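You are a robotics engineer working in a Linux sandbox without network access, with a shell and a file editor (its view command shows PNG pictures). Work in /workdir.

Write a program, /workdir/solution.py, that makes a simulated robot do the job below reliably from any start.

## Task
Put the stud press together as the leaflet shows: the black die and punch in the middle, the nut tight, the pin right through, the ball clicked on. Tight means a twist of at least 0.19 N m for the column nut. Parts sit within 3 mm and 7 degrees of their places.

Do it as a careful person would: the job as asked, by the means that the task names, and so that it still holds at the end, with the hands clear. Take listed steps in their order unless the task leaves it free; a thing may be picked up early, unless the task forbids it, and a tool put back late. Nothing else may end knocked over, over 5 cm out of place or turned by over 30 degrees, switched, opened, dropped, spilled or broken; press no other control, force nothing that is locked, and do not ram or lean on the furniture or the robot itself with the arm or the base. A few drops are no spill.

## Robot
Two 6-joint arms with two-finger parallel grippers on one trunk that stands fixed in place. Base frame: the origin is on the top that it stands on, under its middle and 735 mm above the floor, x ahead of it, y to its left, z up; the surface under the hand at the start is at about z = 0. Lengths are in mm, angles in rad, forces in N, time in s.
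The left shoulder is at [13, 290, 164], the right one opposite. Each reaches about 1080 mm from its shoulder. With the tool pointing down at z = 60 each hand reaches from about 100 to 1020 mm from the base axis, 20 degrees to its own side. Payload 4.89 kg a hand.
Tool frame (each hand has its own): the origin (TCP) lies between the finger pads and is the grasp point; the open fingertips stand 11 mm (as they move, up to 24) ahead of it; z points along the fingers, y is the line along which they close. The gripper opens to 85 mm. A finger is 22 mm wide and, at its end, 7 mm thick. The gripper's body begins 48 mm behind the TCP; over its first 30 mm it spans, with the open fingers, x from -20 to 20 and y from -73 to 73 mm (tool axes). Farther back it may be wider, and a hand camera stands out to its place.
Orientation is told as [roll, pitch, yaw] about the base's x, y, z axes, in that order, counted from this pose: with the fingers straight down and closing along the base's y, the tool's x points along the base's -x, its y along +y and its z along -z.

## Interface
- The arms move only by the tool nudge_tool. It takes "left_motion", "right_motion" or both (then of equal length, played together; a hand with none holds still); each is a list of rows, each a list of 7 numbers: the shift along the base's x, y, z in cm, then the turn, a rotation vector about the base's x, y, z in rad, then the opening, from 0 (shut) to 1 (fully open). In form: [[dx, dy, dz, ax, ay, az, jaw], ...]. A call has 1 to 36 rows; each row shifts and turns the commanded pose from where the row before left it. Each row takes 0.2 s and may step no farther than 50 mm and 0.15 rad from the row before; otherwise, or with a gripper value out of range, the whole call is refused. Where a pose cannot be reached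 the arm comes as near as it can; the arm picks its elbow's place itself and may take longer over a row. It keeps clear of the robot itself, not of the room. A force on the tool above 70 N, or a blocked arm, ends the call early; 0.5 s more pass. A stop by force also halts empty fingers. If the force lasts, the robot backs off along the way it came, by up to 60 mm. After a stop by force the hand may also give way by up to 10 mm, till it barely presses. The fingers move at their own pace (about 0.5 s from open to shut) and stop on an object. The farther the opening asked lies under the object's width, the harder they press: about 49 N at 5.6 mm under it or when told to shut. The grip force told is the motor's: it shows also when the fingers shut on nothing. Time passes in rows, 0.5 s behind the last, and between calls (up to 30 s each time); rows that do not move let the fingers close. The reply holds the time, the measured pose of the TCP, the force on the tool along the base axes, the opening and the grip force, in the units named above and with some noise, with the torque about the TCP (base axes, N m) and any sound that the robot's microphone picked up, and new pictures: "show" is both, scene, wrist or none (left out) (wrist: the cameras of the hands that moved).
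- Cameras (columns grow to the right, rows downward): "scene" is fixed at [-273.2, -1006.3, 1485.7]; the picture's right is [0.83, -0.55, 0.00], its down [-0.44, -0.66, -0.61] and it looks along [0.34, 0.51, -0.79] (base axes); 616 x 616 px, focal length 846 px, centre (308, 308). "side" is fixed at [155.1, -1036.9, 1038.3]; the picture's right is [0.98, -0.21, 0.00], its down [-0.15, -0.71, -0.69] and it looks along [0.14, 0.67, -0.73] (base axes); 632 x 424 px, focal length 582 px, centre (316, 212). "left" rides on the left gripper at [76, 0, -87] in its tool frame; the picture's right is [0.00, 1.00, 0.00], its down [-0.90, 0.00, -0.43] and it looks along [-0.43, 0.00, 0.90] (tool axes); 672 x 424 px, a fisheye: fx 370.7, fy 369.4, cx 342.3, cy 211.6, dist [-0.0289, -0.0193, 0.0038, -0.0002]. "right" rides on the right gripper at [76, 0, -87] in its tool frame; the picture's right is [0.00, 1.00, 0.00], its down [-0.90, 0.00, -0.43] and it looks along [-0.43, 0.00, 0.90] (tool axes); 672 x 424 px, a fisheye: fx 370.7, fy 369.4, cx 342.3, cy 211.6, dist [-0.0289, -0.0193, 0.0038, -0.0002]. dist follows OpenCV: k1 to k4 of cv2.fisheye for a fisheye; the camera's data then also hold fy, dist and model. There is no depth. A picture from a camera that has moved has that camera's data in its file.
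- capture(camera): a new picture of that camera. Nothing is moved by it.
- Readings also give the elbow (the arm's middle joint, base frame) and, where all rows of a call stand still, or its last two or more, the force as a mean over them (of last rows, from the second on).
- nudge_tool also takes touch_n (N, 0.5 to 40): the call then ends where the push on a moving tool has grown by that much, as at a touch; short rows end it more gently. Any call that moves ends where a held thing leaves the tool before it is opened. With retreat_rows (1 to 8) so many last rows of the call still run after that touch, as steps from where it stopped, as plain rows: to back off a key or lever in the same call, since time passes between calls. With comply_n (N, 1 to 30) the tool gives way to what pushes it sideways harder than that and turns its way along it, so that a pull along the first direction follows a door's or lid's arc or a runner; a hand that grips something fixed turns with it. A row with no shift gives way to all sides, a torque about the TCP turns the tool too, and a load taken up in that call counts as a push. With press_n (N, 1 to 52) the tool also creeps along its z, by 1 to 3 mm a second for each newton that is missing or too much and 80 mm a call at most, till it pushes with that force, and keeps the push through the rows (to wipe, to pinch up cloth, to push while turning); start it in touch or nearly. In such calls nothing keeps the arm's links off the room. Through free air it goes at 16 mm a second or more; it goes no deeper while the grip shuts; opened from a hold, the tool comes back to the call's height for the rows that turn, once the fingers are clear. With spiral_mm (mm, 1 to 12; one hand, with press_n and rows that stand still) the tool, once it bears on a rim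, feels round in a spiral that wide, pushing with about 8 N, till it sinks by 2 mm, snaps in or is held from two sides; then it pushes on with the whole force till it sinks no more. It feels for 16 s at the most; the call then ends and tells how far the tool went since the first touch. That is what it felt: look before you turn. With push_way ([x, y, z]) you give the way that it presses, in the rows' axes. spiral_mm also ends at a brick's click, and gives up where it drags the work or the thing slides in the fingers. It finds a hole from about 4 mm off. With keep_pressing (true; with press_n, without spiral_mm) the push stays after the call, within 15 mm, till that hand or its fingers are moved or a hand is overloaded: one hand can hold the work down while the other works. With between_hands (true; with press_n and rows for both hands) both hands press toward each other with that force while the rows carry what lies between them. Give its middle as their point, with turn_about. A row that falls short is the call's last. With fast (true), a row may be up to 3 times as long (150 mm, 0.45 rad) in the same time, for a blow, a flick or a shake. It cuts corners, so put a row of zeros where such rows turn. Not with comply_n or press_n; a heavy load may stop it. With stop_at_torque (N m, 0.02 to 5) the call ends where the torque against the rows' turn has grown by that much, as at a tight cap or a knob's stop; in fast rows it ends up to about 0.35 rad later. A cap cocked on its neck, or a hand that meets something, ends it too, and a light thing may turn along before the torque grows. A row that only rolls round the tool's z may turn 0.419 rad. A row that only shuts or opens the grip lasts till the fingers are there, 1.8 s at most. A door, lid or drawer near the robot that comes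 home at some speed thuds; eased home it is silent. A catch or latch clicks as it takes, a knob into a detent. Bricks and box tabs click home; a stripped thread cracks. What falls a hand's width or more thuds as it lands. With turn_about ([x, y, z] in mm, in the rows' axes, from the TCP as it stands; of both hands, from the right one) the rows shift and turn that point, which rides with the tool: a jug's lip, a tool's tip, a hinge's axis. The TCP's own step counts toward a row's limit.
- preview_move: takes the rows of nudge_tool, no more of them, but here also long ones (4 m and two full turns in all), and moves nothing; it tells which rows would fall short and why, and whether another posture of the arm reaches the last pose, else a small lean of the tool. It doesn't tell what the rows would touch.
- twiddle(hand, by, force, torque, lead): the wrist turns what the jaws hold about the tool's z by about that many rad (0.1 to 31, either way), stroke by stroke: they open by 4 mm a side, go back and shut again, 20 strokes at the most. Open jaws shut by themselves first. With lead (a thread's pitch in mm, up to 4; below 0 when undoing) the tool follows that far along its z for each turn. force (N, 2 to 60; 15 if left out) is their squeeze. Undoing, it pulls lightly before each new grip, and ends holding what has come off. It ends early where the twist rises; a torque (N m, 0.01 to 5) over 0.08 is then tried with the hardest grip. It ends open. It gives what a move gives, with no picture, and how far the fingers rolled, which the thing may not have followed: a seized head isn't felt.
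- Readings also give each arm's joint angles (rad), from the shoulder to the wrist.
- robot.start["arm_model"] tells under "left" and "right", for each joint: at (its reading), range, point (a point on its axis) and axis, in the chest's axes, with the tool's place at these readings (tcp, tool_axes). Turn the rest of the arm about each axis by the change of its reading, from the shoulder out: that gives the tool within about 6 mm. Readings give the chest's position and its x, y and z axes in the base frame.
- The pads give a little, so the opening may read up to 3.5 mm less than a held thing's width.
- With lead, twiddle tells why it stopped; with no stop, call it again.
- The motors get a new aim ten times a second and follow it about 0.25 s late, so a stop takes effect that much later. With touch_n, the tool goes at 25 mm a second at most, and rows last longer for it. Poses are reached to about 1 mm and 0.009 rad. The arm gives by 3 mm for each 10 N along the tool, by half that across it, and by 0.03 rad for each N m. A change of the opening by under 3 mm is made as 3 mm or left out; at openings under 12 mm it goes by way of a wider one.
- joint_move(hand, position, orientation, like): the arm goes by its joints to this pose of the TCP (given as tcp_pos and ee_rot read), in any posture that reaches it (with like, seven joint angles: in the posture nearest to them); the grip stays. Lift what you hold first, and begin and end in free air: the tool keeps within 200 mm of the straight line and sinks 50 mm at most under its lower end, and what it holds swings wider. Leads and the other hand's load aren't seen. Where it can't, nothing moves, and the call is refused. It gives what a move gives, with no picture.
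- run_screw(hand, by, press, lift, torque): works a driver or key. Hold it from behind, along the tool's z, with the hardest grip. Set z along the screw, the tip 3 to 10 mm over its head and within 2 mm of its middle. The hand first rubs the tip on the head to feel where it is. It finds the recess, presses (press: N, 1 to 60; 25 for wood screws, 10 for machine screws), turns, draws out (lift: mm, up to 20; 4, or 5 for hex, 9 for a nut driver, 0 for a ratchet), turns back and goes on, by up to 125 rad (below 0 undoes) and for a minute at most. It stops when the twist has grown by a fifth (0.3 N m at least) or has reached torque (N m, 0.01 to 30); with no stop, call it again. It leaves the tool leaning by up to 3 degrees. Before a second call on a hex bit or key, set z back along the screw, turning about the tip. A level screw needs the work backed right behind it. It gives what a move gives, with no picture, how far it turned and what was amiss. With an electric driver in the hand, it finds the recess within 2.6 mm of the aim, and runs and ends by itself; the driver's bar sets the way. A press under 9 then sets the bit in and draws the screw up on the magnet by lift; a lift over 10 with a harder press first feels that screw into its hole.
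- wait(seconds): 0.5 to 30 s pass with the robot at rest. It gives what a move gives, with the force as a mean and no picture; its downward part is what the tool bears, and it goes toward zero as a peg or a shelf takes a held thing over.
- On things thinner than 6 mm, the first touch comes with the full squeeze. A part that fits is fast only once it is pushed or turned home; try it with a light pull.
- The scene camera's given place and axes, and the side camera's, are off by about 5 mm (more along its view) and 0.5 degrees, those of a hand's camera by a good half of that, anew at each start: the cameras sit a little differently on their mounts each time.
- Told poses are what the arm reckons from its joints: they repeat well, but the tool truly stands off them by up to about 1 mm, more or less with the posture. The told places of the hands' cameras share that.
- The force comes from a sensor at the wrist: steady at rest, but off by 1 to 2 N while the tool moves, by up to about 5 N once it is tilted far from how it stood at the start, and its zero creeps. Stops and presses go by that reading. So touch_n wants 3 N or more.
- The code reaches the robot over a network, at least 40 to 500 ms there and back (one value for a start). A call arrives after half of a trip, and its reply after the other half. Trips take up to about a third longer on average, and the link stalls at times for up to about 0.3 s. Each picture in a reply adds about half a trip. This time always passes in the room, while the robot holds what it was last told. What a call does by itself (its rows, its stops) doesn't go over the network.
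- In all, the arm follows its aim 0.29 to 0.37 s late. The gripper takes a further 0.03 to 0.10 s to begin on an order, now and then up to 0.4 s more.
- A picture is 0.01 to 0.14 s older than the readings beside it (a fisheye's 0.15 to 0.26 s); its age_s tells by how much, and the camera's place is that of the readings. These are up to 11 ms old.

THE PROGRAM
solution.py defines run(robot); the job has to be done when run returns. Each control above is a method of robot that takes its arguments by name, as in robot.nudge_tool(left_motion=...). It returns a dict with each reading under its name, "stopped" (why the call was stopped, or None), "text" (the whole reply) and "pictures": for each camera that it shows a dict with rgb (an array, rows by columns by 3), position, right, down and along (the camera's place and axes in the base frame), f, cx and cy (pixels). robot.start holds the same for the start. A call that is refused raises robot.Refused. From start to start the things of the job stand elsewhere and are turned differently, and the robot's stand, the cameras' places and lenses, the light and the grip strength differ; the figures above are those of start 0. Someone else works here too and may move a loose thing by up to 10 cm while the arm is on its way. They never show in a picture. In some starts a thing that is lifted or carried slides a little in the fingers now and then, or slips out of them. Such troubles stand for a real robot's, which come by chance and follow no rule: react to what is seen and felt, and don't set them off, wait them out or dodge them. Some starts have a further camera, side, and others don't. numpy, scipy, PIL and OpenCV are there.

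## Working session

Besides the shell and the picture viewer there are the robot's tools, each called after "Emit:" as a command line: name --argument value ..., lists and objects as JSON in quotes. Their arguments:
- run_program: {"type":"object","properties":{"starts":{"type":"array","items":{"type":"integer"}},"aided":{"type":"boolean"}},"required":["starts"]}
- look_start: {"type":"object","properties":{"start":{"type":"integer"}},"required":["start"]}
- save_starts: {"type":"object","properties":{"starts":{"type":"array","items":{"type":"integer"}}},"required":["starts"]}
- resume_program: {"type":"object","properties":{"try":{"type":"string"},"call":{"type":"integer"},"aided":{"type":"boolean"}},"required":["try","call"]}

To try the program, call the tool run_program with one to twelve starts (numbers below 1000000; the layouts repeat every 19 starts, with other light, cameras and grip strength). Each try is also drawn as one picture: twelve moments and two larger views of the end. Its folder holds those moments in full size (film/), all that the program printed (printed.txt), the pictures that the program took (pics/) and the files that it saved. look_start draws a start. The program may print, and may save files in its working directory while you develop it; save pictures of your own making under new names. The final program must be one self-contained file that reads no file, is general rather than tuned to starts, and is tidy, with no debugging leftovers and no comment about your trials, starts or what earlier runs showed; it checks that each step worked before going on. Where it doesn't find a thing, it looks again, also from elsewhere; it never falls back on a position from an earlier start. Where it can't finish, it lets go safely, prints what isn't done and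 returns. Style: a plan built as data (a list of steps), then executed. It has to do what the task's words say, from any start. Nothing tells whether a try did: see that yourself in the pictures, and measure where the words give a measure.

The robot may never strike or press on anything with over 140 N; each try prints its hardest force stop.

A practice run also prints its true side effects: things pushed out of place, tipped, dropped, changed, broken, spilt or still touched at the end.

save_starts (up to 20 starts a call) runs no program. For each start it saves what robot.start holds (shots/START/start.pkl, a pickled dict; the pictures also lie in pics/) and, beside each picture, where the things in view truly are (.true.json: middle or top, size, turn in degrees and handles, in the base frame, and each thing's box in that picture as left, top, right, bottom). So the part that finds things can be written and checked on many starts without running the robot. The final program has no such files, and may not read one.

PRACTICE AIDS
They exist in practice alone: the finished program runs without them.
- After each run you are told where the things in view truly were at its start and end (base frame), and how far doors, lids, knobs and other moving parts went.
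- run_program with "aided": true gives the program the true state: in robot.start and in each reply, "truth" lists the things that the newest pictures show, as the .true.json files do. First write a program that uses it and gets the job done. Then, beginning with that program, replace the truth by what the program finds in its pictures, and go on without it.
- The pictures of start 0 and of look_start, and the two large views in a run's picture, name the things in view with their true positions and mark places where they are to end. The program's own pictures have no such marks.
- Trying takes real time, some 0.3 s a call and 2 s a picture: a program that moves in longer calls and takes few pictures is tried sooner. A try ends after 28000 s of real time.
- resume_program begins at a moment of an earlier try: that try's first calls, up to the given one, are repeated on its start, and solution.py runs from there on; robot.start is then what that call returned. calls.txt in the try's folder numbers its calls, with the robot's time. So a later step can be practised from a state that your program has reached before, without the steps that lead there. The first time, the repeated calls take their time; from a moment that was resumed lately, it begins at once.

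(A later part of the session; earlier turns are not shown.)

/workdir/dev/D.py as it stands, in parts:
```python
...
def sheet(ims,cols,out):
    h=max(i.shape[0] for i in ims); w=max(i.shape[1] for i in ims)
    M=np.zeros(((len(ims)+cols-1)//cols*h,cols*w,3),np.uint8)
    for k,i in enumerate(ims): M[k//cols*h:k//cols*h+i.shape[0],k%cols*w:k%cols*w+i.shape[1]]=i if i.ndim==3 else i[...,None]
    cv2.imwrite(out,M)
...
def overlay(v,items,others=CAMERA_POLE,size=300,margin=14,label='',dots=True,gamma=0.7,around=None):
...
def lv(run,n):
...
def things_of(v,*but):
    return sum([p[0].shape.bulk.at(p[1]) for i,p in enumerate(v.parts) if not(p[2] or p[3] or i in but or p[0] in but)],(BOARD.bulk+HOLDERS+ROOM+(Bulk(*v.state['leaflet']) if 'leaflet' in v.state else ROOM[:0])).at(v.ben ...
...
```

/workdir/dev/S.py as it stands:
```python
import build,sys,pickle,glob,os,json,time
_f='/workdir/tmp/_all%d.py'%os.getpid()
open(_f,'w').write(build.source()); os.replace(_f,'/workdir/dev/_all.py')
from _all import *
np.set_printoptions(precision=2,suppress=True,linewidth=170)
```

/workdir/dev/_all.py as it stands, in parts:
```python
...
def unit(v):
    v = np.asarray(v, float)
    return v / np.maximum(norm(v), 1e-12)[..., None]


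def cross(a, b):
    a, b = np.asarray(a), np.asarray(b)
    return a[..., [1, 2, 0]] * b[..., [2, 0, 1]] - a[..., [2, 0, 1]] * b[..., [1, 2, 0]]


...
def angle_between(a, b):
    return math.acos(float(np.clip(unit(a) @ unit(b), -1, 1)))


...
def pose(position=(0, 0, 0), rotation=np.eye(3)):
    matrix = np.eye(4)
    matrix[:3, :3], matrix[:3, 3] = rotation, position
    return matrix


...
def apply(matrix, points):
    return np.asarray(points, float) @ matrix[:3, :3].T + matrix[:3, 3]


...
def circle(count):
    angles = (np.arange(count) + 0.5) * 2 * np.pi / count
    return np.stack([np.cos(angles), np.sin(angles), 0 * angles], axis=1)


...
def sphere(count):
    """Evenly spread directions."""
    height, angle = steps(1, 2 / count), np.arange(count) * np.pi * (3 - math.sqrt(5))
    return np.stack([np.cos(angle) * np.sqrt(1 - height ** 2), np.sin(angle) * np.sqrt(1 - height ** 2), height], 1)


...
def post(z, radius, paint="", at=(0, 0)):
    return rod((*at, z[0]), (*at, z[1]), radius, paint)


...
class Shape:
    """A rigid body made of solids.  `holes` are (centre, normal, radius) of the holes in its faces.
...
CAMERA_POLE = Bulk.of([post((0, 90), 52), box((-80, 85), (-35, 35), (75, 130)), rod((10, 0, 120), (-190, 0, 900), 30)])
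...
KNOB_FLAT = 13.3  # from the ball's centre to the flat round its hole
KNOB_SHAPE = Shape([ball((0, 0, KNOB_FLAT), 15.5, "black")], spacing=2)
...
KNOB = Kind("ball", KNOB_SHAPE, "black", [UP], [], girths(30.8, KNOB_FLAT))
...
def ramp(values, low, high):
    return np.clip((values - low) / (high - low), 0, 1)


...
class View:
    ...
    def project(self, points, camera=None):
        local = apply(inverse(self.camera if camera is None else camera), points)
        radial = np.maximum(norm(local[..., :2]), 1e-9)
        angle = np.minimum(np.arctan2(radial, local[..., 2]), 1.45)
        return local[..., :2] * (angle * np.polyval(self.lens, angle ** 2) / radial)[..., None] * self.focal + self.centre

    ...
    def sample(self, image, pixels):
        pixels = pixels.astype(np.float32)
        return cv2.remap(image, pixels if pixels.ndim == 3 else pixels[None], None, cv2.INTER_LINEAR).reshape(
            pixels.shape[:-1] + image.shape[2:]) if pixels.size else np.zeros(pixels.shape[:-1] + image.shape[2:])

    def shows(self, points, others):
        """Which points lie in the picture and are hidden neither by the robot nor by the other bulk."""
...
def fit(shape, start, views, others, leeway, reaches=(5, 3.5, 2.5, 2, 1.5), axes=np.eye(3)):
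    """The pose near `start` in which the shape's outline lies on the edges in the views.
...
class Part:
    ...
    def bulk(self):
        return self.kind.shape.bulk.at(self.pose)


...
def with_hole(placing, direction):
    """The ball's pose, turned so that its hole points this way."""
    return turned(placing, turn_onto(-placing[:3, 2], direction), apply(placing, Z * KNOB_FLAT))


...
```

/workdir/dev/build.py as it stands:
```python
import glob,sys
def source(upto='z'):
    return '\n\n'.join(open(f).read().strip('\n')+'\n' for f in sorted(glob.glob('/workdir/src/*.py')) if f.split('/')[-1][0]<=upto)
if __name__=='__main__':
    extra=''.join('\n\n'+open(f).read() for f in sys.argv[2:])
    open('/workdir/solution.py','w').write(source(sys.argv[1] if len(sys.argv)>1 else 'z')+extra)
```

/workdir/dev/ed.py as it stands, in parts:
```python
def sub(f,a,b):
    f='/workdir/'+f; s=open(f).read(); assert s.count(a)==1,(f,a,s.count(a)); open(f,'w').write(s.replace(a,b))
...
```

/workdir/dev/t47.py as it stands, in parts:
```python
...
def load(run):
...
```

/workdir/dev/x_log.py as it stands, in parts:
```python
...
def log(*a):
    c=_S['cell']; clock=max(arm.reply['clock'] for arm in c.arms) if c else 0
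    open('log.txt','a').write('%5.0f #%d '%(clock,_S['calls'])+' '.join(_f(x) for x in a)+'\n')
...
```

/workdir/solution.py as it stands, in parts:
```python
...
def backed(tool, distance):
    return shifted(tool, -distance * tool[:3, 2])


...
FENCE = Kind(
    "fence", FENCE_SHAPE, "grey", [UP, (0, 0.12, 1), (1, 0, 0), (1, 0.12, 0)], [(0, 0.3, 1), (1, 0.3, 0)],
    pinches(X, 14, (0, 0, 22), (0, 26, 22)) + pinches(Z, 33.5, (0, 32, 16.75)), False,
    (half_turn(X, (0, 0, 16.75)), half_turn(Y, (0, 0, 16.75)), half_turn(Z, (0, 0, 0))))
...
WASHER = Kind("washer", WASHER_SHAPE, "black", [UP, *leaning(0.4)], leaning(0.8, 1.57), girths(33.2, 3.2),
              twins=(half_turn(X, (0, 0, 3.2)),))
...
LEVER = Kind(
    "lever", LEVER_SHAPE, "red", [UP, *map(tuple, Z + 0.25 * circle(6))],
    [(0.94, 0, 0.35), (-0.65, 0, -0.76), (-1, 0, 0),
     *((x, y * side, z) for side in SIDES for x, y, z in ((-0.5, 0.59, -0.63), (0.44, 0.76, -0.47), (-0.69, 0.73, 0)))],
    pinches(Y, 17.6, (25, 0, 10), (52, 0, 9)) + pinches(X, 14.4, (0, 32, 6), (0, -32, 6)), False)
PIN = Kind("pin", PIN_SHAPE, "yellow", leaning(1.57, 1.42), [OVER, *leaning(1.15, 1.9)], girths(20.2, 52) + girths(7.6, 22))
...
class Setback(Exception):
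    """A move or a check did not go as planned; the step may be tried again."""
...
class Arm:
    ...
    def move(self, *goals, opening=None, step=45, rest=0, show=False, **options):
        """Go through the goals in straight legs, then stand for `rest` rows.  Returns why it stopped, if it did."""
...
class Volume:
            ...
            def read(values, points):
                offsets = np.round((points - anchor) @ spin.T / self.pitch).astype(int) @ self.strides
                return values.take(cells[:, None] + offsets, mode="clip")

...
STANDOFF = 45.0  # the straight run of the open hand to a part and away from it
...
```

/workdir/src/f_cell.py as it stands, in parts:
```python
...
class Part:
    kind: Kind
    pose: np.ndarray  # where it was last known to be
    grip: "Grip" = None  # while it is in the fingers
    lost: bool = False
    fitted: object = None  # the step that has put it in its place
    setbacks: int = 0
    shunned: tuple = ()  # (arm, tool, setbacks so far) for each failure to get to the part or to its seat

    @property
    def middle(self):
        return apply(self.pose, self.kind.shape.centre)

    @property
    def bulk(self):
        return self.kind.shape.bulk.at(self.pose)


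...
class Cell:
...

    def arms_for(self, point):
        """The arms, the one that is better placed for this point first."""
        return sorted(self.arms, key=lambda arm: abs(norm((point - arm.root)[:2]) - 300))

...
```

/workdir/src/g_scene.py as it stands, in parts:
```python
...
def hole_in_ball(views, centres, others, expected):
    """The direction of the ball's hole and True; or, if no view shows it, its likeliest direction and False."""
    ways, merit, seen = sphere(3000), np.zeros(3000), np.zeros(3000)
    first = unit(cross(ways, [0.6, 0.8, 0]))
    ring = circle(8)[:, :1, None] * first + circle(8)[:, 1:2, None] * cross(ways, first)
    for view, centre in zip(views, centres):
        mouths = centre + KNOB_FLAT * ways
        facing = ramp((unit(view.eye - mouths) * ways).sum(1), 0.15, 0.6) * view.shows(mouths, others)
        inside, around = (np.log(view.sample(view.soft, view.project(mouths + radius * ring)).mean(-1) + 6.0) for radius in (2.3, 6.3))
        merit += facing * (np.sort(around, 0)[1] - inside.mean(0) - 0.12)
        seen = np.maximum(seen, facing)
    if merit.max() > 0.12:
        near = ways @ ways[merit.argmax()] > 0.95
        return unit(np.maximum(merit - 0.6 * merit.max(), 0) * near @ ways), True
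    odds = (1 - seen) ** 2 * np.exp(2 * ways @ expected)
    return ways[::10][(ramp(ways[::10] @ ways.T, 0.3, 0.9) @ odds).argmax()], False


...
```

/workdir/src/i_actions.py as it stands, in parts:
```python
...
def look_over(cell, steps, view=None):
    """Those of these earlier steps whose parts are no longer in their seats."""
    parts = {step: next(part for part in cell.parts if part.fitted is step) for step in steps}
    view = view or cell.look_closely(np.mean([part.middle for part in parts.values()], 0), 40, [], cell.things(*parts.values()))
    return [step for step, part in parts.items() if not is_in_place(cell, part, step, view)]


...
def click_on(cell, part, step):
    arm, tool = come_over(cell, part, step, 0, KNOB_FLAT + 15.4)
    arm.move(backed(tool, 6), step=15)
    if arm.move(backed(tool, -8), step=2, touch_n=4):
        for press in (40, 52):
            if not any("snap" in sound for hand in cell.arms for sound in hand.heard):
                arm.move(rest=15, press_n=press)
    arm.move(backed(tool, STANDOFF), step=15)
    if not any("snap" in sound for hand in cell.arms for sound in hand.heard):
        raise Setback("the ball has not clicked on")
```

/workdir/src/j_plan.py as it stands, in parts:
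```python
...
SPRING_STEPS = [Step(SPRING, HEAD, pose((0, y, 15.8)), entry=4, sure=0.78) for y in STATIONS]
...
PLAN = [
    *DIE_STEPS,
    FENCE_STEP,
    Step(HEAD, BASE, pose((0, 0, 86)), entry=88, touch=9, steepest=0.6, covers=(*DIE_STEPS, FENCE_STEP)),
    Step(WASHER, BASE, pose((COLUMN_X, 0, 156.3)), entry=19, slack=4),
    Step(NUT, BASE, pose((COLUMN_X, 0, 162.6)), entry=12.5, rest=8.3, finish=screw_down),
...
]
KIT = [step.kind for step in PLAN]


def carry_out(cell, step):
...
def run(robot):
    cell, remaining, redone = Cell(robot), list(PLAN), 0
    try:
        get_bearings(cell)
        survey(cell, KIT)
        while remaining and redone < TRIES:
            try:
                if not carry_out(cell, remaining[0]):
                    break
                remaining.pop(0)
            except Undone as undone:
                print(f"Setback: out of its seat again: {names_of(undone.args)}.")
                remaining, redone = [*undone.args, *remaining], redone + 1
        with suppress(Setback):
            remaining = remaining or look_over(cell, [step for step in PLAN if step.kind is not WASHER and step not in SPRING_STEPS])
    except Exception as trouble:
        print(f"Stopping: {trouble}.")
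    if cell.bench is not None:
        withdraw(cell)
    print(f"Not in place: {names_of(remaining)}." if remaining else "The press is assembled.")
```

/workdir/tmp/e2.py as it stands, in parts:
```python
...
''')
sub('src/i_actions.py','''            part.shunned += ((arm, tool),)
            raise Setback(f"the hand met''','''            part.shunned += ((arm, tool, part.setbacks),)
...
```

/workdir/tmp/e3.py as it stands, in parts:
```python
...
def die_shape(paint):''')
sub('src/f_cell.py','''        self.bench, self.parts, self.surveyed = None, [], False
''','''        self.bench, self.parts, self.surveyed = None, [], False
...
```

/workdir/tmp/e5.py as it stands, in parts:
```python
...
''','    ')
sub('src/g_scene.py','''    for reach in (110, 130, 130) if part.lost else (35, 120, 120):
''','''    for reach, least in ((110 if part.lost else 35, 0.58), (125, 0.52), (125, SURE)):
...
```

View /workdir/tmp/o.png

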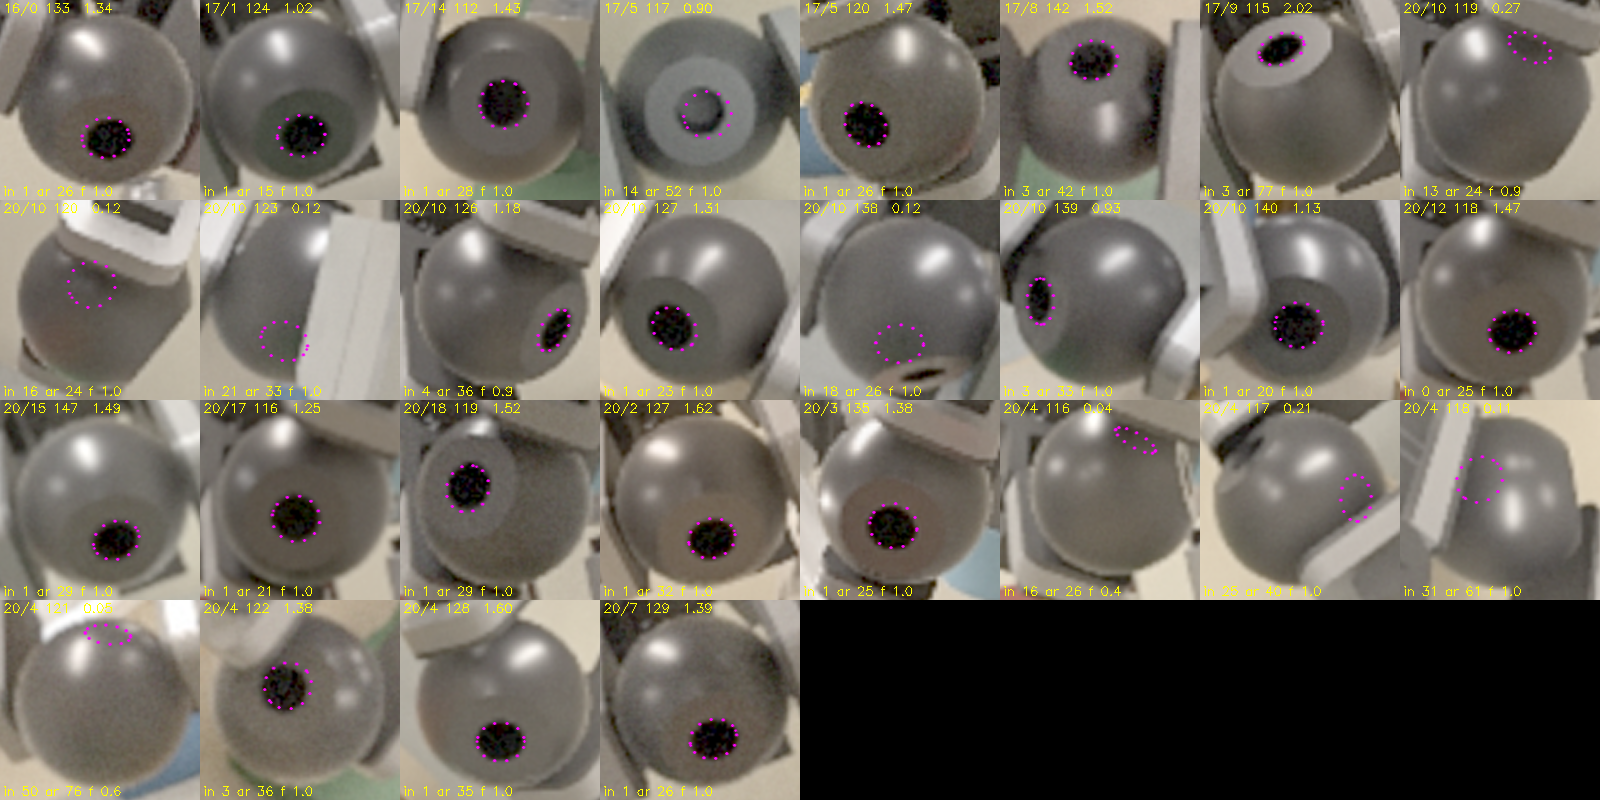

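```bash
cd /workdir/dev && cat > t52.py <<'E'
from D import *
import re
for run in sorted(os.path.basename(d) for d in glob.glob('../runs/0[12]*') if glob.glob(d+'/v*ball*.pkl')):
    out=[]
    for f in sorted(glob.glob(f'../runs/{run}/v*_ball.pkl')):
        n=int(os.path.basename(f)[1:4]); v=lv(run,n)
        t=[t for t in v.truth or [] if 'ball' in t['name']]
        tag=os.path.basename(f)[5:-9]
        s=f"{n}:{tag[:9]}"
        if t: s+=f"[{t[0]['tilt']:.0f},{t[0]['yaw']:.0f}]"
        if 'examine' in tag and t:
            c=np.array(t[0]['centre']); 
            P=[p for p in v.parts if p[0] is KNOB][0][1]
            seen=fit(KNOB_SHAPE,pose(c-Z*KNOB_FLAT),[v],things_of(v,KNOB),(1.5,1.5,1.5,0,0,0),(7,5,3,2,1.5)); c=apply(seen,Z*KNOB_FLAT)
            ways=sphere(3000); first=unit(cross(ways,[.6,.8,0])); ring=circle(8)[:,:1,None]*first+circle(8)[:,1:2,None]*cross(ways,first)
            mouths=c+KNOB_FLAT*ways
            facing=ramp((unit(v.eye-mouths)*ways).sum(1),.15,.6)*v.shows(mouths,things_of(v,KNOB))
            I,A=(v.sample(v.soft,v.project(mouths+r*ring)).mean(-1) for r in (2.3,6.3))
            merit=facing*(np.sort(np.log(A+6.),0)[1]-np.log(I+6.).mean(0)-.12)
            s+=f"={merit.max():.2f}"
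        out.append(s)
    print(run,' '.join(out))
E
python3 t52.py | cut -c1-900; python3 - <<'E'
import json,glob
for n in range(19):
    f=glob.glob(f'/workdir/shots/{n}/pics/*scene*.true.json')[0]; T=json.load(open(f)); T=T if isinstance(T,list) else T.get('things',T)
    print(n,[(t['centre'] if 'centre' in t else t,t.get('tilt'),t.get('yaw')) for t in T if 'ball' in t['name']])
E
```

```text
0 [([629.0, 301.0, 15.0], 0, -58.0)]
1 [([507.0, 363.0, 26.0], 0, -166.0)]
2 [([477.0, 330.0, 26.0], 0, 149.0)]
3 [([519.0, 350.0, 26.0], 0, -112.0)]
4 [([591.0, 290.0, 15.0], 77, -5.0)]
5 [([492.0, 398.0, 14.0], 141, 18.0)]
6 [([604.0, 297.0, 15.0], 77, 83.0)]
7 [([465.0, 353.0, 26.0], 0, -2.0)]
8 [([575.0, 466.0, 14.0], 141, -160.0)]
9 [([616.0, 382.0, 15.0], 77, 94.0)]
10 [([562.0, 359.0, 15.0], 77, -87.0)]
11 [([491.0, 399.0, 26.0], 0, 82.0)]
12 [([499.0, 369.0, 26.0], 0, -94.0)]
13 [([525.0, 459.0, 26.0], 0, 23.0)]
14 [([584.0, 391.0, 14.0], 141, -46.0)]
15 [([473.0, 430.0, 26.0], 0, 178.0)]
16 [([529.0, 244.0, 26.0], 0, -74.0)]
17 [([551.0, 363.0, 17.0], 20, 40.0)]
18 [([521.0, 433.0, 16.0], 50, -51.0)]Traceback (most recent call last):
  File "/workdir/dev/t52.py", line 6, in <module>
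    n=int(os.path.basename(f)[1:4]); v=lv(run,n)
                                       ~~^^^^^^^
  File "/workdir/dev/D.py", line 60, in lv
    for k in ('told','focal','centre','lens','size','camera'): setattr(v,k,d[k])
                                                                           ~^^^
KeyError: 'camera'
```

```bash
cd /workdir/dev && sed -i "s#'../runs/0\[12\]\*') if#'../runs/01[6-9]*')+glob.glob('../runs/02*') if#" t52.py && python3 t52.py | cut -c1-1100
```

```text
016_start0 126:examine[0,-58]=0.00 127:examine[0,-58]=0.03 128:examine_b[0,-58]=0.05 129:examine_b[0,-58]=0.01 130:examine_b[0,-58]=0.05 131:pick_up[0,-58] 132:inspect_b[1,-58] 133:inspect_b[63,44]
017_start1 117:examine[0,-166]=0.01 118:examine[0,-166]=0.04 119:examine_b[0,-166]=0.02 120:examine_b[0,-166]=0.02 121:examine_b[0,-166]=0.00 122:pick_up[0,-166] 123:inspect_b[0,-165] 124:inspect_b[69,91] 125:line_up[3,135] 126:carry_out[0,136] 127:come_over[0,136] 128:second_lo[0,136] 129:second_lo[0,136] 130:come_over[0,136]
017_start14 108:examine[141,-46]=0.90 109:examine[141,-46]=-0.00 110:pick_up[141,-46] 111:inspect_b[141,-46] 112:inspect_b[130,145] 113:line_up[1,106] 114:carry_out[0,106] 115:come_over[0,106] 116:second_lo[0,105] 117:second_lo[0,105] 118:come_over[0,105]
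017_start5 113:examine[141,18]=1.18 114:examine[141,18]=0.38 115:pick_up[141,18] 116:inspect_b[142,17] 117:inspect_b[170,6] 118:hand_over[73,142] 119:inspect_b[73,142] 120:inspect_b[85,-31] 121:line_up[2,39] 122:carry_out[0,39] 123:come_over[0,39] 124:second_lo[0,39] 125:second_lo[0,39] 126:come_over[0,39]
017_start8 138:examine[141,-160]=0.49 139:examine[141,-160]=0.05 140:pick_up[141,-160] 141:inspect_b[141,-161] 142:inspect_b[128,32] 143:line_up[3,-163] 144:carry_out[0,-160] 145:come_over[0,-160] 146:second_lo[0,-160] 147:second_lo[0,-160] 148:come_over[0,-160]
017_start9 108:examine[77,94]=-0.00 109:examine[77,94]=0.02 110:examine_b[77,94]=0.00 111:examine_b[77,94]=0.03 112:examine_b[77,94]=0.11 113:pick_up[77,94] 114:inspect_b[78,94] 115:inspect_b[144,-23] 116:line_up[4,70] 117:carry_out[0,77] 118:come_over[0,77] 119:second_lo[0,77] 120:second_lo[0,77] 121:come_over[0,77]
020_start10 112:examine[77,-87]=0.03 113:examine[77,-87]=-0.00 114:examine_b[77,-87]=-0.00 115:examine_b[77,-87]=0.02 116:examine_b[77,-87]=0.02 117:pick_up[77,-87] 118:inspect_b[77,-87] 119:inspect_b[36,-39] 120:inspect_b[73,-72] 121:hand_over[91,123] 122:inspect_b[90,122] 123:inspect_b[114,92] 124:hand_over[30,76] 125:inspect_b[30,76] 126:inspect_b[55,44] 127:inspect_b[94,173] 128:examine[50,-97]=-0.00 129:examine[50,-97]=-0.00 130:examine[50,-97]=0.01 131:examine[50,-97]=0.00 132:examine[50,-97]=0.03 133:examine_b[50,-97]=0.01 134:examine_b[50,-97]=0.10 135:examine_b[50,-97]=0.06 136:pick_up[50,-97] 137:inspect_b[52,-95] 138:inspect_b[45,-77] 139:inspect_b[93,-180] 140:inspect_b[93,-180] 141:line_up[2,-143] 142:carry_out[0,-143] 143:come_over[0,-143] 144:look_over[0,-143] 145:second_lo[0,-143] 146:second_lo[0,-143] 147:second_lo[0,-143] 148:second_lo[0,-143] 149:second_lo[0,-143] 150:second_lo[0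,-143] 151:second_lo[0,-143] 152:second_lo[0,-143]
020_start12 111:examine[0,-94]=0.05 112:examine[0,-94]=0.06 113:examine_b[0,-94]=0.00 114:examine_b[0,-94]=0.02 115:examine_b[0,-94]=-0.00 116:pick_up[0,-94] 117:inspect_b[0,-95] 118:inspect_b[56,-34] 119:line_up[4,-154] 120:carry_out[0,-154] 121:come_over[0,-154] 122:look_over[0,-154] 123:second_lo[0,-154] 124:second_lo[0,-154] 125:second_lo[0,-154] 126:second_lo[0,-154]
020_start15 140:examine[0,178]=0.01 141:examine[0,178]=0.00 142:examine_b[0,178]=0.02 143:examine_b[0,178]=0.04 144:examine_b[0,178]=0.01 145:pick_up[0,178] 146:inspect_b[0,178] 147:inspect_b[69,51] 148:line_up[6,119] 149:carry_out[0,118] 150:come_over[0,118] 151:look_over[0,118] 152:second_lo[0,118] 153:second_lo[0,118] 154:second_lo[0,118] 155:second_lo[0,118] 156:second_lo[0,118] 157:second_lo[0,118]
020_start17 109:examine[19,39]=0.03 110:examine[19,39]=0.03 111:examine_b[19,39]=0.03 112:examine_b[19,39]=0.06 113:examine_b[19,39]=0.07 114:pick_up[19,39] 115:inspect_b[17,40] 116:inspect_b[70,54] 117:line_up[3,-25] 118:carry_out[0,-25] 119:come_over[0,-25] 120:look_over[0,-25] 121:second_lo[0,-25] 122:second_lo[0,-25] 123:second_lo[0,-25] 124:second_lo[0,-25] 125:second_lo[0,-25] 126:second_lo[0,-25]
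020_start18 112:examine[50,-51]=-0.00 113:examine[50,-51]=0.01 114:examine_b[50,-51]=0.06 115:examine_b[50,-51]=-0.00 116:examine_b[50,-51]=0.02 117:pick_up[50,-51] 118:inspect_b[50,-52] 119:inspect_b[98,110] 120:line_up[4,-179] 121:carry_out[0,178] 122:come_over[0,178] 123:look_over[0,178] 124:second_lo[0,178] 125:second_lo[0,178] 126:second_lo[0,178] 127:second_lo[0,178]
020_start2 120:examine[0,149]=-0.00 121:examine[0,149]=0.03 122:examine_b[0,149]=0.01 123:examine_b[0,149]=0.04 124:examine_b[0,149]=-0.00 125:pick_up[0,149] 126:inspect_b[0,149] 127:inspect_b[59,26] 128:line_up[2,89] 129:carry_out[0,90] 130:come_over[0,90] 131:look_over[0,90] 132:second_lo[0,90] 133:second_lo[0,90] 134:second_lo[0,90] 135:second_lo[0,90] 136:second_lo[0,90] 137:second_lo[0,90]
020_start3 127:examine[0,-112]=-0.00 128:examine[0,-112]=0.00 129:examine_b[0,-112]=0.01 130:examine_b[0,-112]=0.01 131:examine_b[0,-112]=-0.00 132:pick_up[0,-112] 133:inspect_b[0,-112] 134:inspect_b[53,158] 135:inspect_b[53,158] 136:line_up[4,-173] 137:carry_out[0,-172] 138:come_over[0,-172] 139:second_lo[0,-172] 140:second_lo[0,-172] 141:come_over[0,-172] 142:look_over[0,-172] 143:second_lo[0,-172] 144:second_lo[0,-172] 145:second_lo[0,-172] 146:second_lo[0,-172] 147:second_lo[0,-172] 148:second_lo[0,-172] 149:second_lo[0,-172] 150:second_lo[0,-172]
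020_start4 109:examine[77,-5]=0.00 110:examine[77,-5]=0.02 111:examine_b[77,-5]=0.03 112:examine_b[77,-5]=0.03 113:examine_b[77,-5]=0.03 114:pick_up[77,-5] 115:inspect_b[78,-4] 116:inspect_b[88,88] 117:inspect_b[108,59] 118:inspect_b[94,14] 119:hand_over[64,101] 120:inspect_b[64,101] 121:inspect_b[43,74] 122:inspect_b[133,111] 123:examine[77,-45]=0.06 124:examine[77,-45]=0.04 125:examine_b[77,-45]=1.16 126:pick_up[77,-45] 127:inspect_b[78,-45] 128:inspect_b[83,146] 129:line_up[1,-83] 130:carry_out[0,-81] 131:come_over[0,-81] 132:look_over[0,-82] 133:second_lo[0,-82] 134:second_lo[0,-82]
020_start7 122:examine[0,-2]=-0.00 123:examine[0,-2]=0.02 124:examine_b[0,-2]=0.02 125:examine_b[0,-2]=0.02 126:examine_b[0,-2]=0.01 127:pick_up[0,-2] 128:inspect_b[1,-1] 129:inspect_b[60,-100] 130:line_up[2,-60] 131:carry_out[0,-60] 132:come_over[0,-60] 133:look_over[0,-60] 134:second_lo[0,-60] 135:second_lo[0,-60] 136:second_lo[0,-60] 137:second_lo[0,-60] 138:second_lo[0,-60] 139:second_lo[0,-60]
```

```bash
cd /workdir/dev && cat > t53.py <<'E'
from D import *
ims=[]
ways=sphere(3000)
for run in sorted(os.path.basename(d) for d in glob.glob('../runs/01[6-9]*')+glob.glob('../runs/02*') if glob.glob(d+'/v*ball*.pkl')):
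    out=[]
    for f in sorted(glob.glob(f'../runs/{run}/v*_ball.pkl')):
        n=int(os.path.basename(f)[1:4]); v=lv(run,n)
        t=[t for t in v.truth or [] if 'ball' in t['name']]
        tag=os.path.basename(f)[5:-9]
        if not t or not ('examine' in tag or 'inspect' in tag or 'pick' in tag): continue
        c=np.array(t[0]['centre']); oth=things_of(v,KNOB)
        if 'inspect' in tag:
            arm=[x for x in v.state['arms'] if x[5]][0]; c=apply(arm[6]@v.state['parts'][arm[5]][2][0],Z*KNOB_FLAT)
        seen=fit(KNOB_SHAPE,pose(c-Z*KNOB_FLAT),[v],oth,(1.5,1.5,1.5,0,0,0),(7,5,3,2,1.5)); c=apply(seen,Z*KNOB_FLAT)
        mouths=c+KNOB_FLAT*ways
        cos=(unit(v.eye-mouths)*ways).sum(1)
        edge=ramp(abs(cos),.3,.1)*v.shows(c+16.5*ways,oth+KNOB_SHAPE.bulk[:0])
        A,B=(np.log(v.sample(v.soft,v.project(c+r*ways)).mean(-1)+6.) for r in (14.3,11.8))
        m=edge*(A-B); k=m.argmax()
        tilt=math.degrees(angle_between(-ways[k],Z))
        out.append(f"{n}{tag[0]}:{m[k]:.2f}/{tilt:.0f}({t[0]['tilt']:.0f})")
        if m[k]>.5:
            T=with_hole(seen,ways[k]); disc=Shape([post((-0.1,0),8)],spacing=3)
            ims.append(overlay(v,[(disc,T)],CAMERA_POLE,size=160,margin=6,dots=True,gamma=.6,label=f"{run[1:3]}/{run[9:]} {n} {m[k]:.2f} {t[0]['tilt']:.0f}",around=[(KNOB_SHAPE,T)]))
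    print(run,' '.join(out))
sheet(ims,10,'../tmp/o.png')
E
python3 t53.py
```

```text
016_start0 126e:0.33/118(0) 127e:0.31/112(0) 128e:0.36/79(0) 129e:0.30/146(0) 130e:0.34/127(0) 131p:0.29/121(0) 132i:0.63/116(1) 133i:0.39/77(63)
017_start1 117e:0.43/104(0) 118e:0.39/131(0) 119e:0.45/118(0) 120e:0.34/132(0) 121e:0.29/94(0) 122p:0.32/109(0) 123i:0.59/132(0) 124i:1.04/41(69)
017_start14 108e:1.81/122(141) 109e:0.75/133(141) 110p:1.27/117(141) 111i:1.62/106(141) 112i:1.32/111(130)
017_start5 113e:1.49/122(141) 114e:0.25/126(141) 115p:1.82/115(141) 116i:1.49/119(142) 117i:0.21/92(170) 119i:0.75/132(73) 120i:0.59/142(85)
017_start8 138e:1.18/123(141) 139e:0.43/138(141) 140p:0.57/119(141) 141i:1.78/112(141) 142i:1.21/104(128)
017_start9 108e:0.33/126(77) 109e:0.29/133(77) 110e:0.33/151(77) 111e:0.54/140(77) 112e:0.37/79(77) 113p:0.23/84(77) 114i:0.55/122(78) 115i:1.83/168(144)
020_start10 112e:0.36/123(77) 113e:0.28/57(77) 114e:0.36/122(77) 115e:0.35/149(77) 116e:0.73/61(77) 117p:0.27/79(77) 118i:0.65/122(77) 119i:0.73/10(36) 120i:1.04/71(73) 122i:2.07/94(90) 123i:0.59/121(114) 125i:0.59/80(30) 126i:0.57/68(55) 127i:0.16/38(94) 128e:0.40/121(50) 129e:0.16/102(50) 130e:0.62/142(50) 131e:0.51/135(50) 132e:0.35/101(50) 133e:0.28/126(50) 134e:0.36/112(50) 135e:0.51/138(50) 136p:0.39/94(50) 137i:0.64/117(52) 138i:0.78/18(45) 139i:1.75/85(93) 140i:0.70/134(93)
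020_start12 111e:0.42/119(0) 112e:0.32/99(0) 113e:0.30/118(0) 114e:0.38/105(0) 115e:0.31/125(0) 116p:0.34/102(0) 117i:0.62/122(0) 118i:0.47/95(56)
020_start15 140e:0.37/121(0) 141e:0.37/113(0) 142e:0.31/126(0) 143e:0.38/116(0) 144e:0.37/104(0) 145p:0.36/80(0) 146i:0.78/123(0) 147i:0.38/58(69)
020_start17 109e:0.41/124(19) 110e:0.35/84(19) 111e:0.36/128(19) 112e:0.33/116(19) 113e:0.37/74(19) 114p:0.41/121(19) 115i:0.73/120(17) 116i:0.52/87(70)
020_start18 112e:0.35/135(50) 113e:0.41/54(50) 114e:0.71/58(50) 115e:0.35/138(50) 116e:0.51/56(50) 117p:0.21/83(50) 118i:0.55/125(50) 119i:1.31/161(98)
020_start2 120e:0.35/112(0) 121e:0.35/132(0) 122e:0.31/114(0) 123e:0.33/123(0) 124e:0.27/58(0) 125p:0.32/107(0) 126i:0.62/123(0) 127i:0.26/138(59)
020_start3 127e:0.38/129(0) 128e:0.23/122(0) 129e:0.28/104(0) 130e:0.24/40(0) 131e:0.26/119(0) 132p:0.27/86(0) 133i:0.59/125(0) 134i:0.45/123(53) 135i:1.27/148(53)
020_start4 109e:0.36/132(77) 110e:0.30/131(77) 111e:0.65/92(77) 112e:0.31/134(77) 113e:0.65/140(77) 114p:0.29/123(77) 115i:0.48/124(78) 116i:0.89/17(88) 117i:0.47/76(108) 118i:0.97/101(94) 120i:0.72/40(64) 121i:0.78/131(43) 122i:0.88/127(133) 123e:0.38/49(77) 124e:0.44/127(77) 125e:1.37/39(77) 126p:0.86/95(77) 127i:0.34/89(78) 128i:0.98/137(83)
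020_start7 122e:0.43/129(0) 123e:0.37/135(0) 124e:0.43/117(0) 125e:0.38/124(0) 126e:0.56/136(0) 127p:0.38/104(0) 128i:0.59/125(1) 129i:0.27/146(60)
```

View /workdir/tmp/o.png

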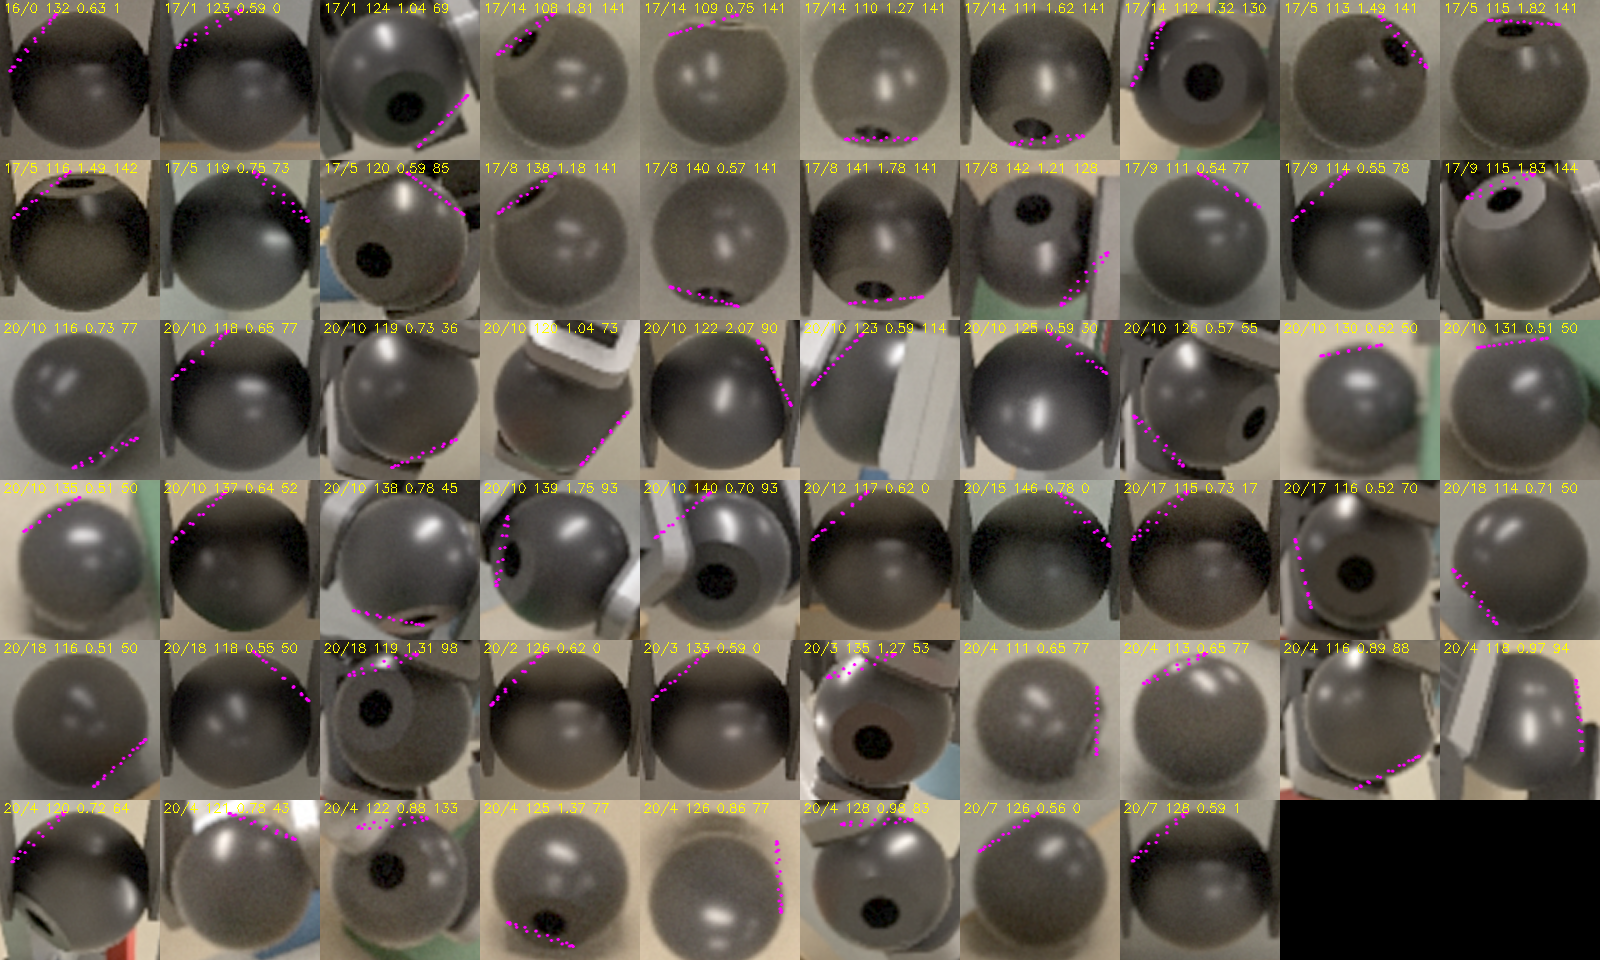

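```bash
cd /workdir && for r in runs/020_*; do echo "== $r"; awk '/click_on/{p=1} p' $r/log.txt | grep is_seated | awk '{k=$4; if($5!="True"&&$5!="False") k=k"_"$5; for(i=1;i<=NF;i++) if($i=="like") printf "%s:%s ",k,$(i+1)}'; echo; done; grep -n "click_on\|STOP\|press \|touch " runs/020_start3/log.txt | tail -14 | cut -c1-220
```

```text
== runs/020_start10

== runs/020_start12

== runs/020_start15

== runs/020_start17

== runs/020_start18

== runs/020_start2

== runs/020_start3

== runs/020_start4

== runs/020_start7

107:  525 #167     touch off [0.1 -0.3 -0.6] F [0.4 -0.3 1.0] w 30.00 stopped in row 7 (left hand): the force on the tool changed  
123:  746 #192     touch off [0.3 -0.0 0.0] F [-0.3 0.6 1.1] w 15.90 stopped in row 7 (right hand): the force on the tool changed 
133:  782 #207     touch off [0.4 0.1 4.5] F [0.8 0.9 0.5] w 15.70 stopped in row 5 (right hand): the force on the tool changed 
144:  823 #223     touch off [0.3 -0.1 -0.5] F [0.2 1.2 1.1] w 15.90 stopped in row 7 (right hand): the force on the tool changed 
157:  862 #237     touch off [0.1 0.1 0.0] F [0.8 0.5 0.4] w 19.70 stopped in row 30 (right hand): the force on the tool change 
170:  906 #253     touch off [-0.0 0.3 -0.1] F [1.0 0.8 1.1] w 19.70 stopped in row 31 (right hand): the force on the tool change 
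183:  946 #269     touch off [0.2 0.7 -0.1] F [-0.9 -0.3 0.8] w 19.70 stopped in row 30 (right hand): the force on the tool change 
197:  994 #287     touch off [0.2 0.3 0.2] F [-0.4 0.4 -1.6] w 18.10 stopped in row 15 (right hand): the force on the tool change 
207: 1029 #300     touch off [-0.0 1.2 -0.7] F [-0.7 -0.7 -0.5] w 20.80 stopped in row 26 (right hand): the force on the tool change 
217: 1080 #318     STOP stopped in row 25 (right hand): the arm was blocked; the commanded pose is now the measured one  _m
224: 1100 #326     touch off [-0.0 -0.1 0.1] F [-0.4 0.1 1.1] w 31.30 stopped in row 11 (left hand): the force on the tool changed 
226: 1110 #332     touch off [-0.6 -2.1 24.5] F [-0.6 0.6 1.2] w 0.00 stopped in row 6 (left hand): the force on the tool changed  
228: 1113 #333     press off [-1.3 -3.6 21.6] F [-7.4 1.2 39.8] w 0.00  snap
230: 1135 #341     touch off [1.7 -3.0 22.7] F [-0.4 0.3 1.8] w 0.00 stopped in row 6 (right hand): the force on the tool changed 
```

```bash
cd /workdir && for r in runs/020_*; do echo "== $r"; awk '/heard snap/{p=1} p' $r/log.txt | grep is_seated | awk '{k=$4; if($5!="True"&&$5!="False") k=k"_"$5; for(i=1;i<=NF;i++) if($i=="like") printf "%s:%s ",k,$(i+1)}'; echo; done; sed -n 214,232p runs/020_start3/log.txt | cut -c1-250; grep -n "^33[2-5]" runs/020_start3/calls.txt | cut -c1-400; cat runs/020_start3/printed.txt
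```

```text
== runs/020_start10
brass_die:0.03 brass_die:0.83 black_die:0.00 black_die:0.65 brass_die:0.81 fence:0.82 head:0.58 nut:0.25 brass_punch:0.81 black_punch:0.00 black_punch:0.61 brass_punch:0.77 lever:0.75 pin:0.83 ball:0.00 ball:0.94 
== runs/020_start12
brass_die:0.00 brass_die:0.73 black_die:0.68 brass_die:0.60 fence:0.79 head:0.53 nut:0.23 brass_punch:0.70 black_punch:0.46 black_punch:0.70 brass_punch:0.74 lever:0.76 pin:0.86 ball:0.87 
== runs/020_start15
brass_die:0.73 black_die:0.49 brass_die:0.10 brass_die:0.70 fence:0.84 head:0.62 nut:0.30 brass_punch:0.68 black_punch:0.44 black_punch:0.44 brass_punch:0.76 lever:0.76 pin:0.54 ball:0.00 ball:0.93 
== runs/020_start17
brass_die:0.00 brass_die:0.72 black_die:0.65 brass_die:0.67 fence:0.73 head:0.47 head:0.57 nut:0.29 brass_punch:0.67 black_punch:0.40 black_punch:0.70 brass_punch:0.71 lever:0.75 pin:0.88 ball:0.89 
== runs/020_start18
brass_die:0.00 brass_die:0.77 black_die:0.55 brass_die:0.72 fence:0.85 head:0.58 nut:0.29 brass_punch:0.78 black_punch:0.45 black_punch:0.71 brass_punch:0.64 lever:0.77 pin:0.79 ball:0.92 
== runs/020_start2
brass_die:0.09 brass_die:0.80 black_die:0.00 black_die:0.60 brass_die:0.67 fence:0.84 head:0.57 nut:0.35 brass_punch:0.68 black_punch:0.34 black_punch:0.64 brass_punch:0.64 lever:0.78 pin:0.83 ball:0.90 
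== runs/020_start3
ball:0.93 brass_die:0.00 brass_die:0.83 black_die:0.49 brass_die:0.70 fence:0.87 head:0.62 nut:0.26 brass_punch:0.00 brass_punch:0.54 black_punch:0.35 black_punch:0.29 brass_punch:0.56 lever:0.75 pin:0.77 ball:0.00 ball:0.93 
== runs/020_start4
brass_die:0.00 brass_die:0.76 black_die:0.67 brass_die:0.83 fence:0.89 head:0.59 nut:0.31 brass_punch:0.71 black_punch:0.56 brass_punch:0.80 lever:0.79 pin:0.81 ball:0.90 
== runs/020_start7
brass_die:0.00 brass_die:0.73 black_die:0.45 black_die:0.66 brass_die:0.64 fence:0.90 head:0.61 nut:0.32 brass_punch:0.62 black_punch:0.23 black_punch:0.68 brass_punch:0.53 lever:0.73 pin:0.81 ball:0.84 
 1065 #311 reach_in corr [-0.3 -0.0 0.2] miss [-0.5 -0.1 0.0]  cpu0.0
 1070 #313 pick_up width 31.30 F [-0.1 0.1 -1.4] cpu0.1
 1070 #314 measure_hold v133 d [-0.2 -0.5 -0.0] rot 0.00 sup 0.90 cpu0.1
 1080 #318     STOP stopped in row 25 (right hand): the arm was blocked; the commanded pose is now the measured one  _m
 1086 #318 !! inspect_ball the right arm did not get where it was sent (stopped in row 25 (right hand): the arm was blocked; th
 1086 #318 !! make_ready the right arm did not get where it was sent (stopped in row 25 (right hand): the arm was blocked; th
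 1086 #319 measure_hold v134 d [-0.5 0.1 -0.1] rot 0.00 sup 0.84 cpu0.1
 1092 #323 inspect_ball True [6.0 7.0 100.0] cpu0.6
 1095 #324 measure_hold v136 d [-0.2 -0.6 -0.0] rot -0.00 sup 0.88 cpu0.1
 1095 #324 line_up drift [-1.6 0.2 0.2 1.7] short 1.30 lean 5 yaw -1.05 cpu0.3
 1100 #326     touch off [-0.0 -0.1 0.1] F [-0.4 0.1 1.1] w 31.30 stopped in row 11 (left hand): the force on the tool changed 
 1103 #328 is_seated ball True ['v137'] like 0.93 off [0.5 -0.6 0.4] drift [-0.1 0.3 0.2 -1.1] cpu0.1
 1110 #332     touch off [-0.6 -2.1 24.5] F [-0.6 0.6 1.2] w 0.00 stopped in row 6 (left hand): the force on the tool changed  
 1110 #333     heard snap
 1113 #333     press off [-1.3 -3.6 21.6] F [-7.4 1.2 39.8] w 0.00  snap
 1126 #337 is_seated ball True ['v139', 'v140'] like 0.93 off [-0.2 -0.3 0.3] drift [1.7 0.7 0.3 1.7] cpu0.3
 1135 #341     touch off [1.7 -3.0 22.7] F [-0.4 0.3 1.8] w 0.00 stopped in row 6 (right hand): the force on the tool changed 
 1140 #343 is_seated brass die False ['v142'] like 0.00 off [0.0 0.0 0.0] drift [1.7 0.8 -0.1 -2.6] cpu0.2
 1149 #345 is_seated brass die True ['v143', 'v144'] like 0.83 off [0.3 -0.3 -1.1] drift [1.5 1.2 0.2 -2.3] cpu0.4
332:332 1109.6 s nudge_tool
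333:333 1113.3 s nudge_tool
334:334 1114.9 s nudge_tool
335:335 1117.7 s nudge_tool
Setback: the right arm is in the way.
Setback: the right arm is in the way.
Setback: the right arm is in the way.
Setback: the right arm is in the way.
Setback: the right arm is in the way.
Setback: the right arm is in the way.
Setback: the brass die cannot be fitted as it is held.
Setback: the right arm did not get where it was sent (stopped in row 25 (right hand): the arm was blocked; the commanded pose is now the measured one).
Setback: the left arm did not get where it was sent (out of reach).
Not in place: black punch.
```

```bash
cd /workdir/dev && cat > /tmp/e1.py <<'E'
import sys; sys.path.insert(0,'/workdir/dev')
from ed import *
sub('g_scene.py','if merit.max() > 0.12:','if merit.max() > 0.4:')
sub('i_actions.py','''    arm.move(backed(tool, STANDOFF), step=15)
    if not any("snap" in sound for hand in cell.arms for sound in hand.heard):
        raise Setback("the ball has not clicked on")''','''    with suppress(Setback):  # the arm springs back as the load comes off, and may end a little beside its aim
        arm.move(backed(tool, STANDOFF), step=15)
    if not cell.has_heard("snap"):
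        raise Setback("the ball has not clicked on")''')
sub('i_actions.py','''if not any("snap" in sound for hand in cell.arms for sound in hand.heard):
                arm.move(rest=15''','''if not cell.has_heard("snap"):
                arm.move(rest=15''')
sub('f_cell.py','''    def arms_for(self, point):''','''    def has_heard(self, sound):
        return any(sound in heard for arm in self.arms for heard in arm.heard)

    def arms_for(self, point):''')
sub('f_cell.py','fitted: object = None  # the step that has put it in its place','fitted: object = None  # the step that has put it in its place; True for the base')
sub('j_plan.py','look_over(cell, [step for step in PLAN if step.kind is not WASHER and step not in SPRING_STEPS])','look_over(cell, LAST_LOOK)')
sub('j_plan.py','KIT = [step.kind for step in PLAN]\n','KIT = [step.kind for step in PLAN]\nLAST_LOOK = [step for step in PLAN if step.kind in (FENCE, LEVER, PIN, KNOB)]  # with these in place, the rest is captive\n')
E
cat ed.py | head -20; python3 /tmp/e1.py && cd .. && python3 dev/build.py z dev/x_log.py && python3 -m pyflakes solution.py 2>&1 | head; python3 -c "import ast;ast.parse(open('/workdir/solution.py').read())"; free -g; nproc
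```

```text
def sub(f,a,b):
    f='/workdir/'+f; s=open(f).read(); assert s.count(a)==1,(f,a,s.count(a)); open(f,'w').write(s.replace(a,b))
def fn(f,name,new,indent=''):
    """replace a whole def/class"""
    import re
    f='/workdir/'+f; L=open(f).read().split('\n')
    a=[i for i,l in enumerate(L) if re.match(indent+r'(def|class) '+name+r'\b',l)]; assert len(a)==1,(name,a); a=a[0]; b=a+1
    while b<len(L) and (not L[b].strip() or L[b].startswith(indent+' ')): b+=1
    while not L[b-1].strip(): b-=1
    open(f,'w').write('\n'.join(L[:a]+new.strip('\n').split('\n')+L[b:]))
               total        used        free      shared  buff/cache   available
Mem:               3           0           3           0           0           3
Swap:              0           0           0
2Traceback (most recent call last):
  File "/tmp/e1.py", line 3, in <module>
    sub('g_scene.py','if merit.max() > 0.12:','if merit.max() > 0.4:')
    ~~~^^^^^^^^^^^^^^^^^^^^^^^^^^^^^^^^^^^^^^^^^^^^^^^^^^^^^^^^^^^^^^^
  File "/workdir/dev/ed.py", line 2, in sub
    f='/workdir/'+f; s=open(f).read(); assert s.count(a)==1,(f,a,s.count(a)); open(f,'w').write(s.replace(a,b))
                       ~~~~^^^
FileNotFoundError: [Errno 2] No such file or directory: '/workdir/g_scene.py'
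```

```bash
cd /workdir && sed -i -E "s#sub\('([a-j]_)#sub('src/\1#" /tmp/e1.py && python3 /tmp/e1.py && python3 dev/build.py z dev/x_log.py && python3 -c "import solution" && grep -n "has_heard" solution.py
```

```text
1203:    def has_heard(self, sound):
1983:            if not cell.has_heard("snap"):
1987:    if not cell.has_heard("snap"):
```

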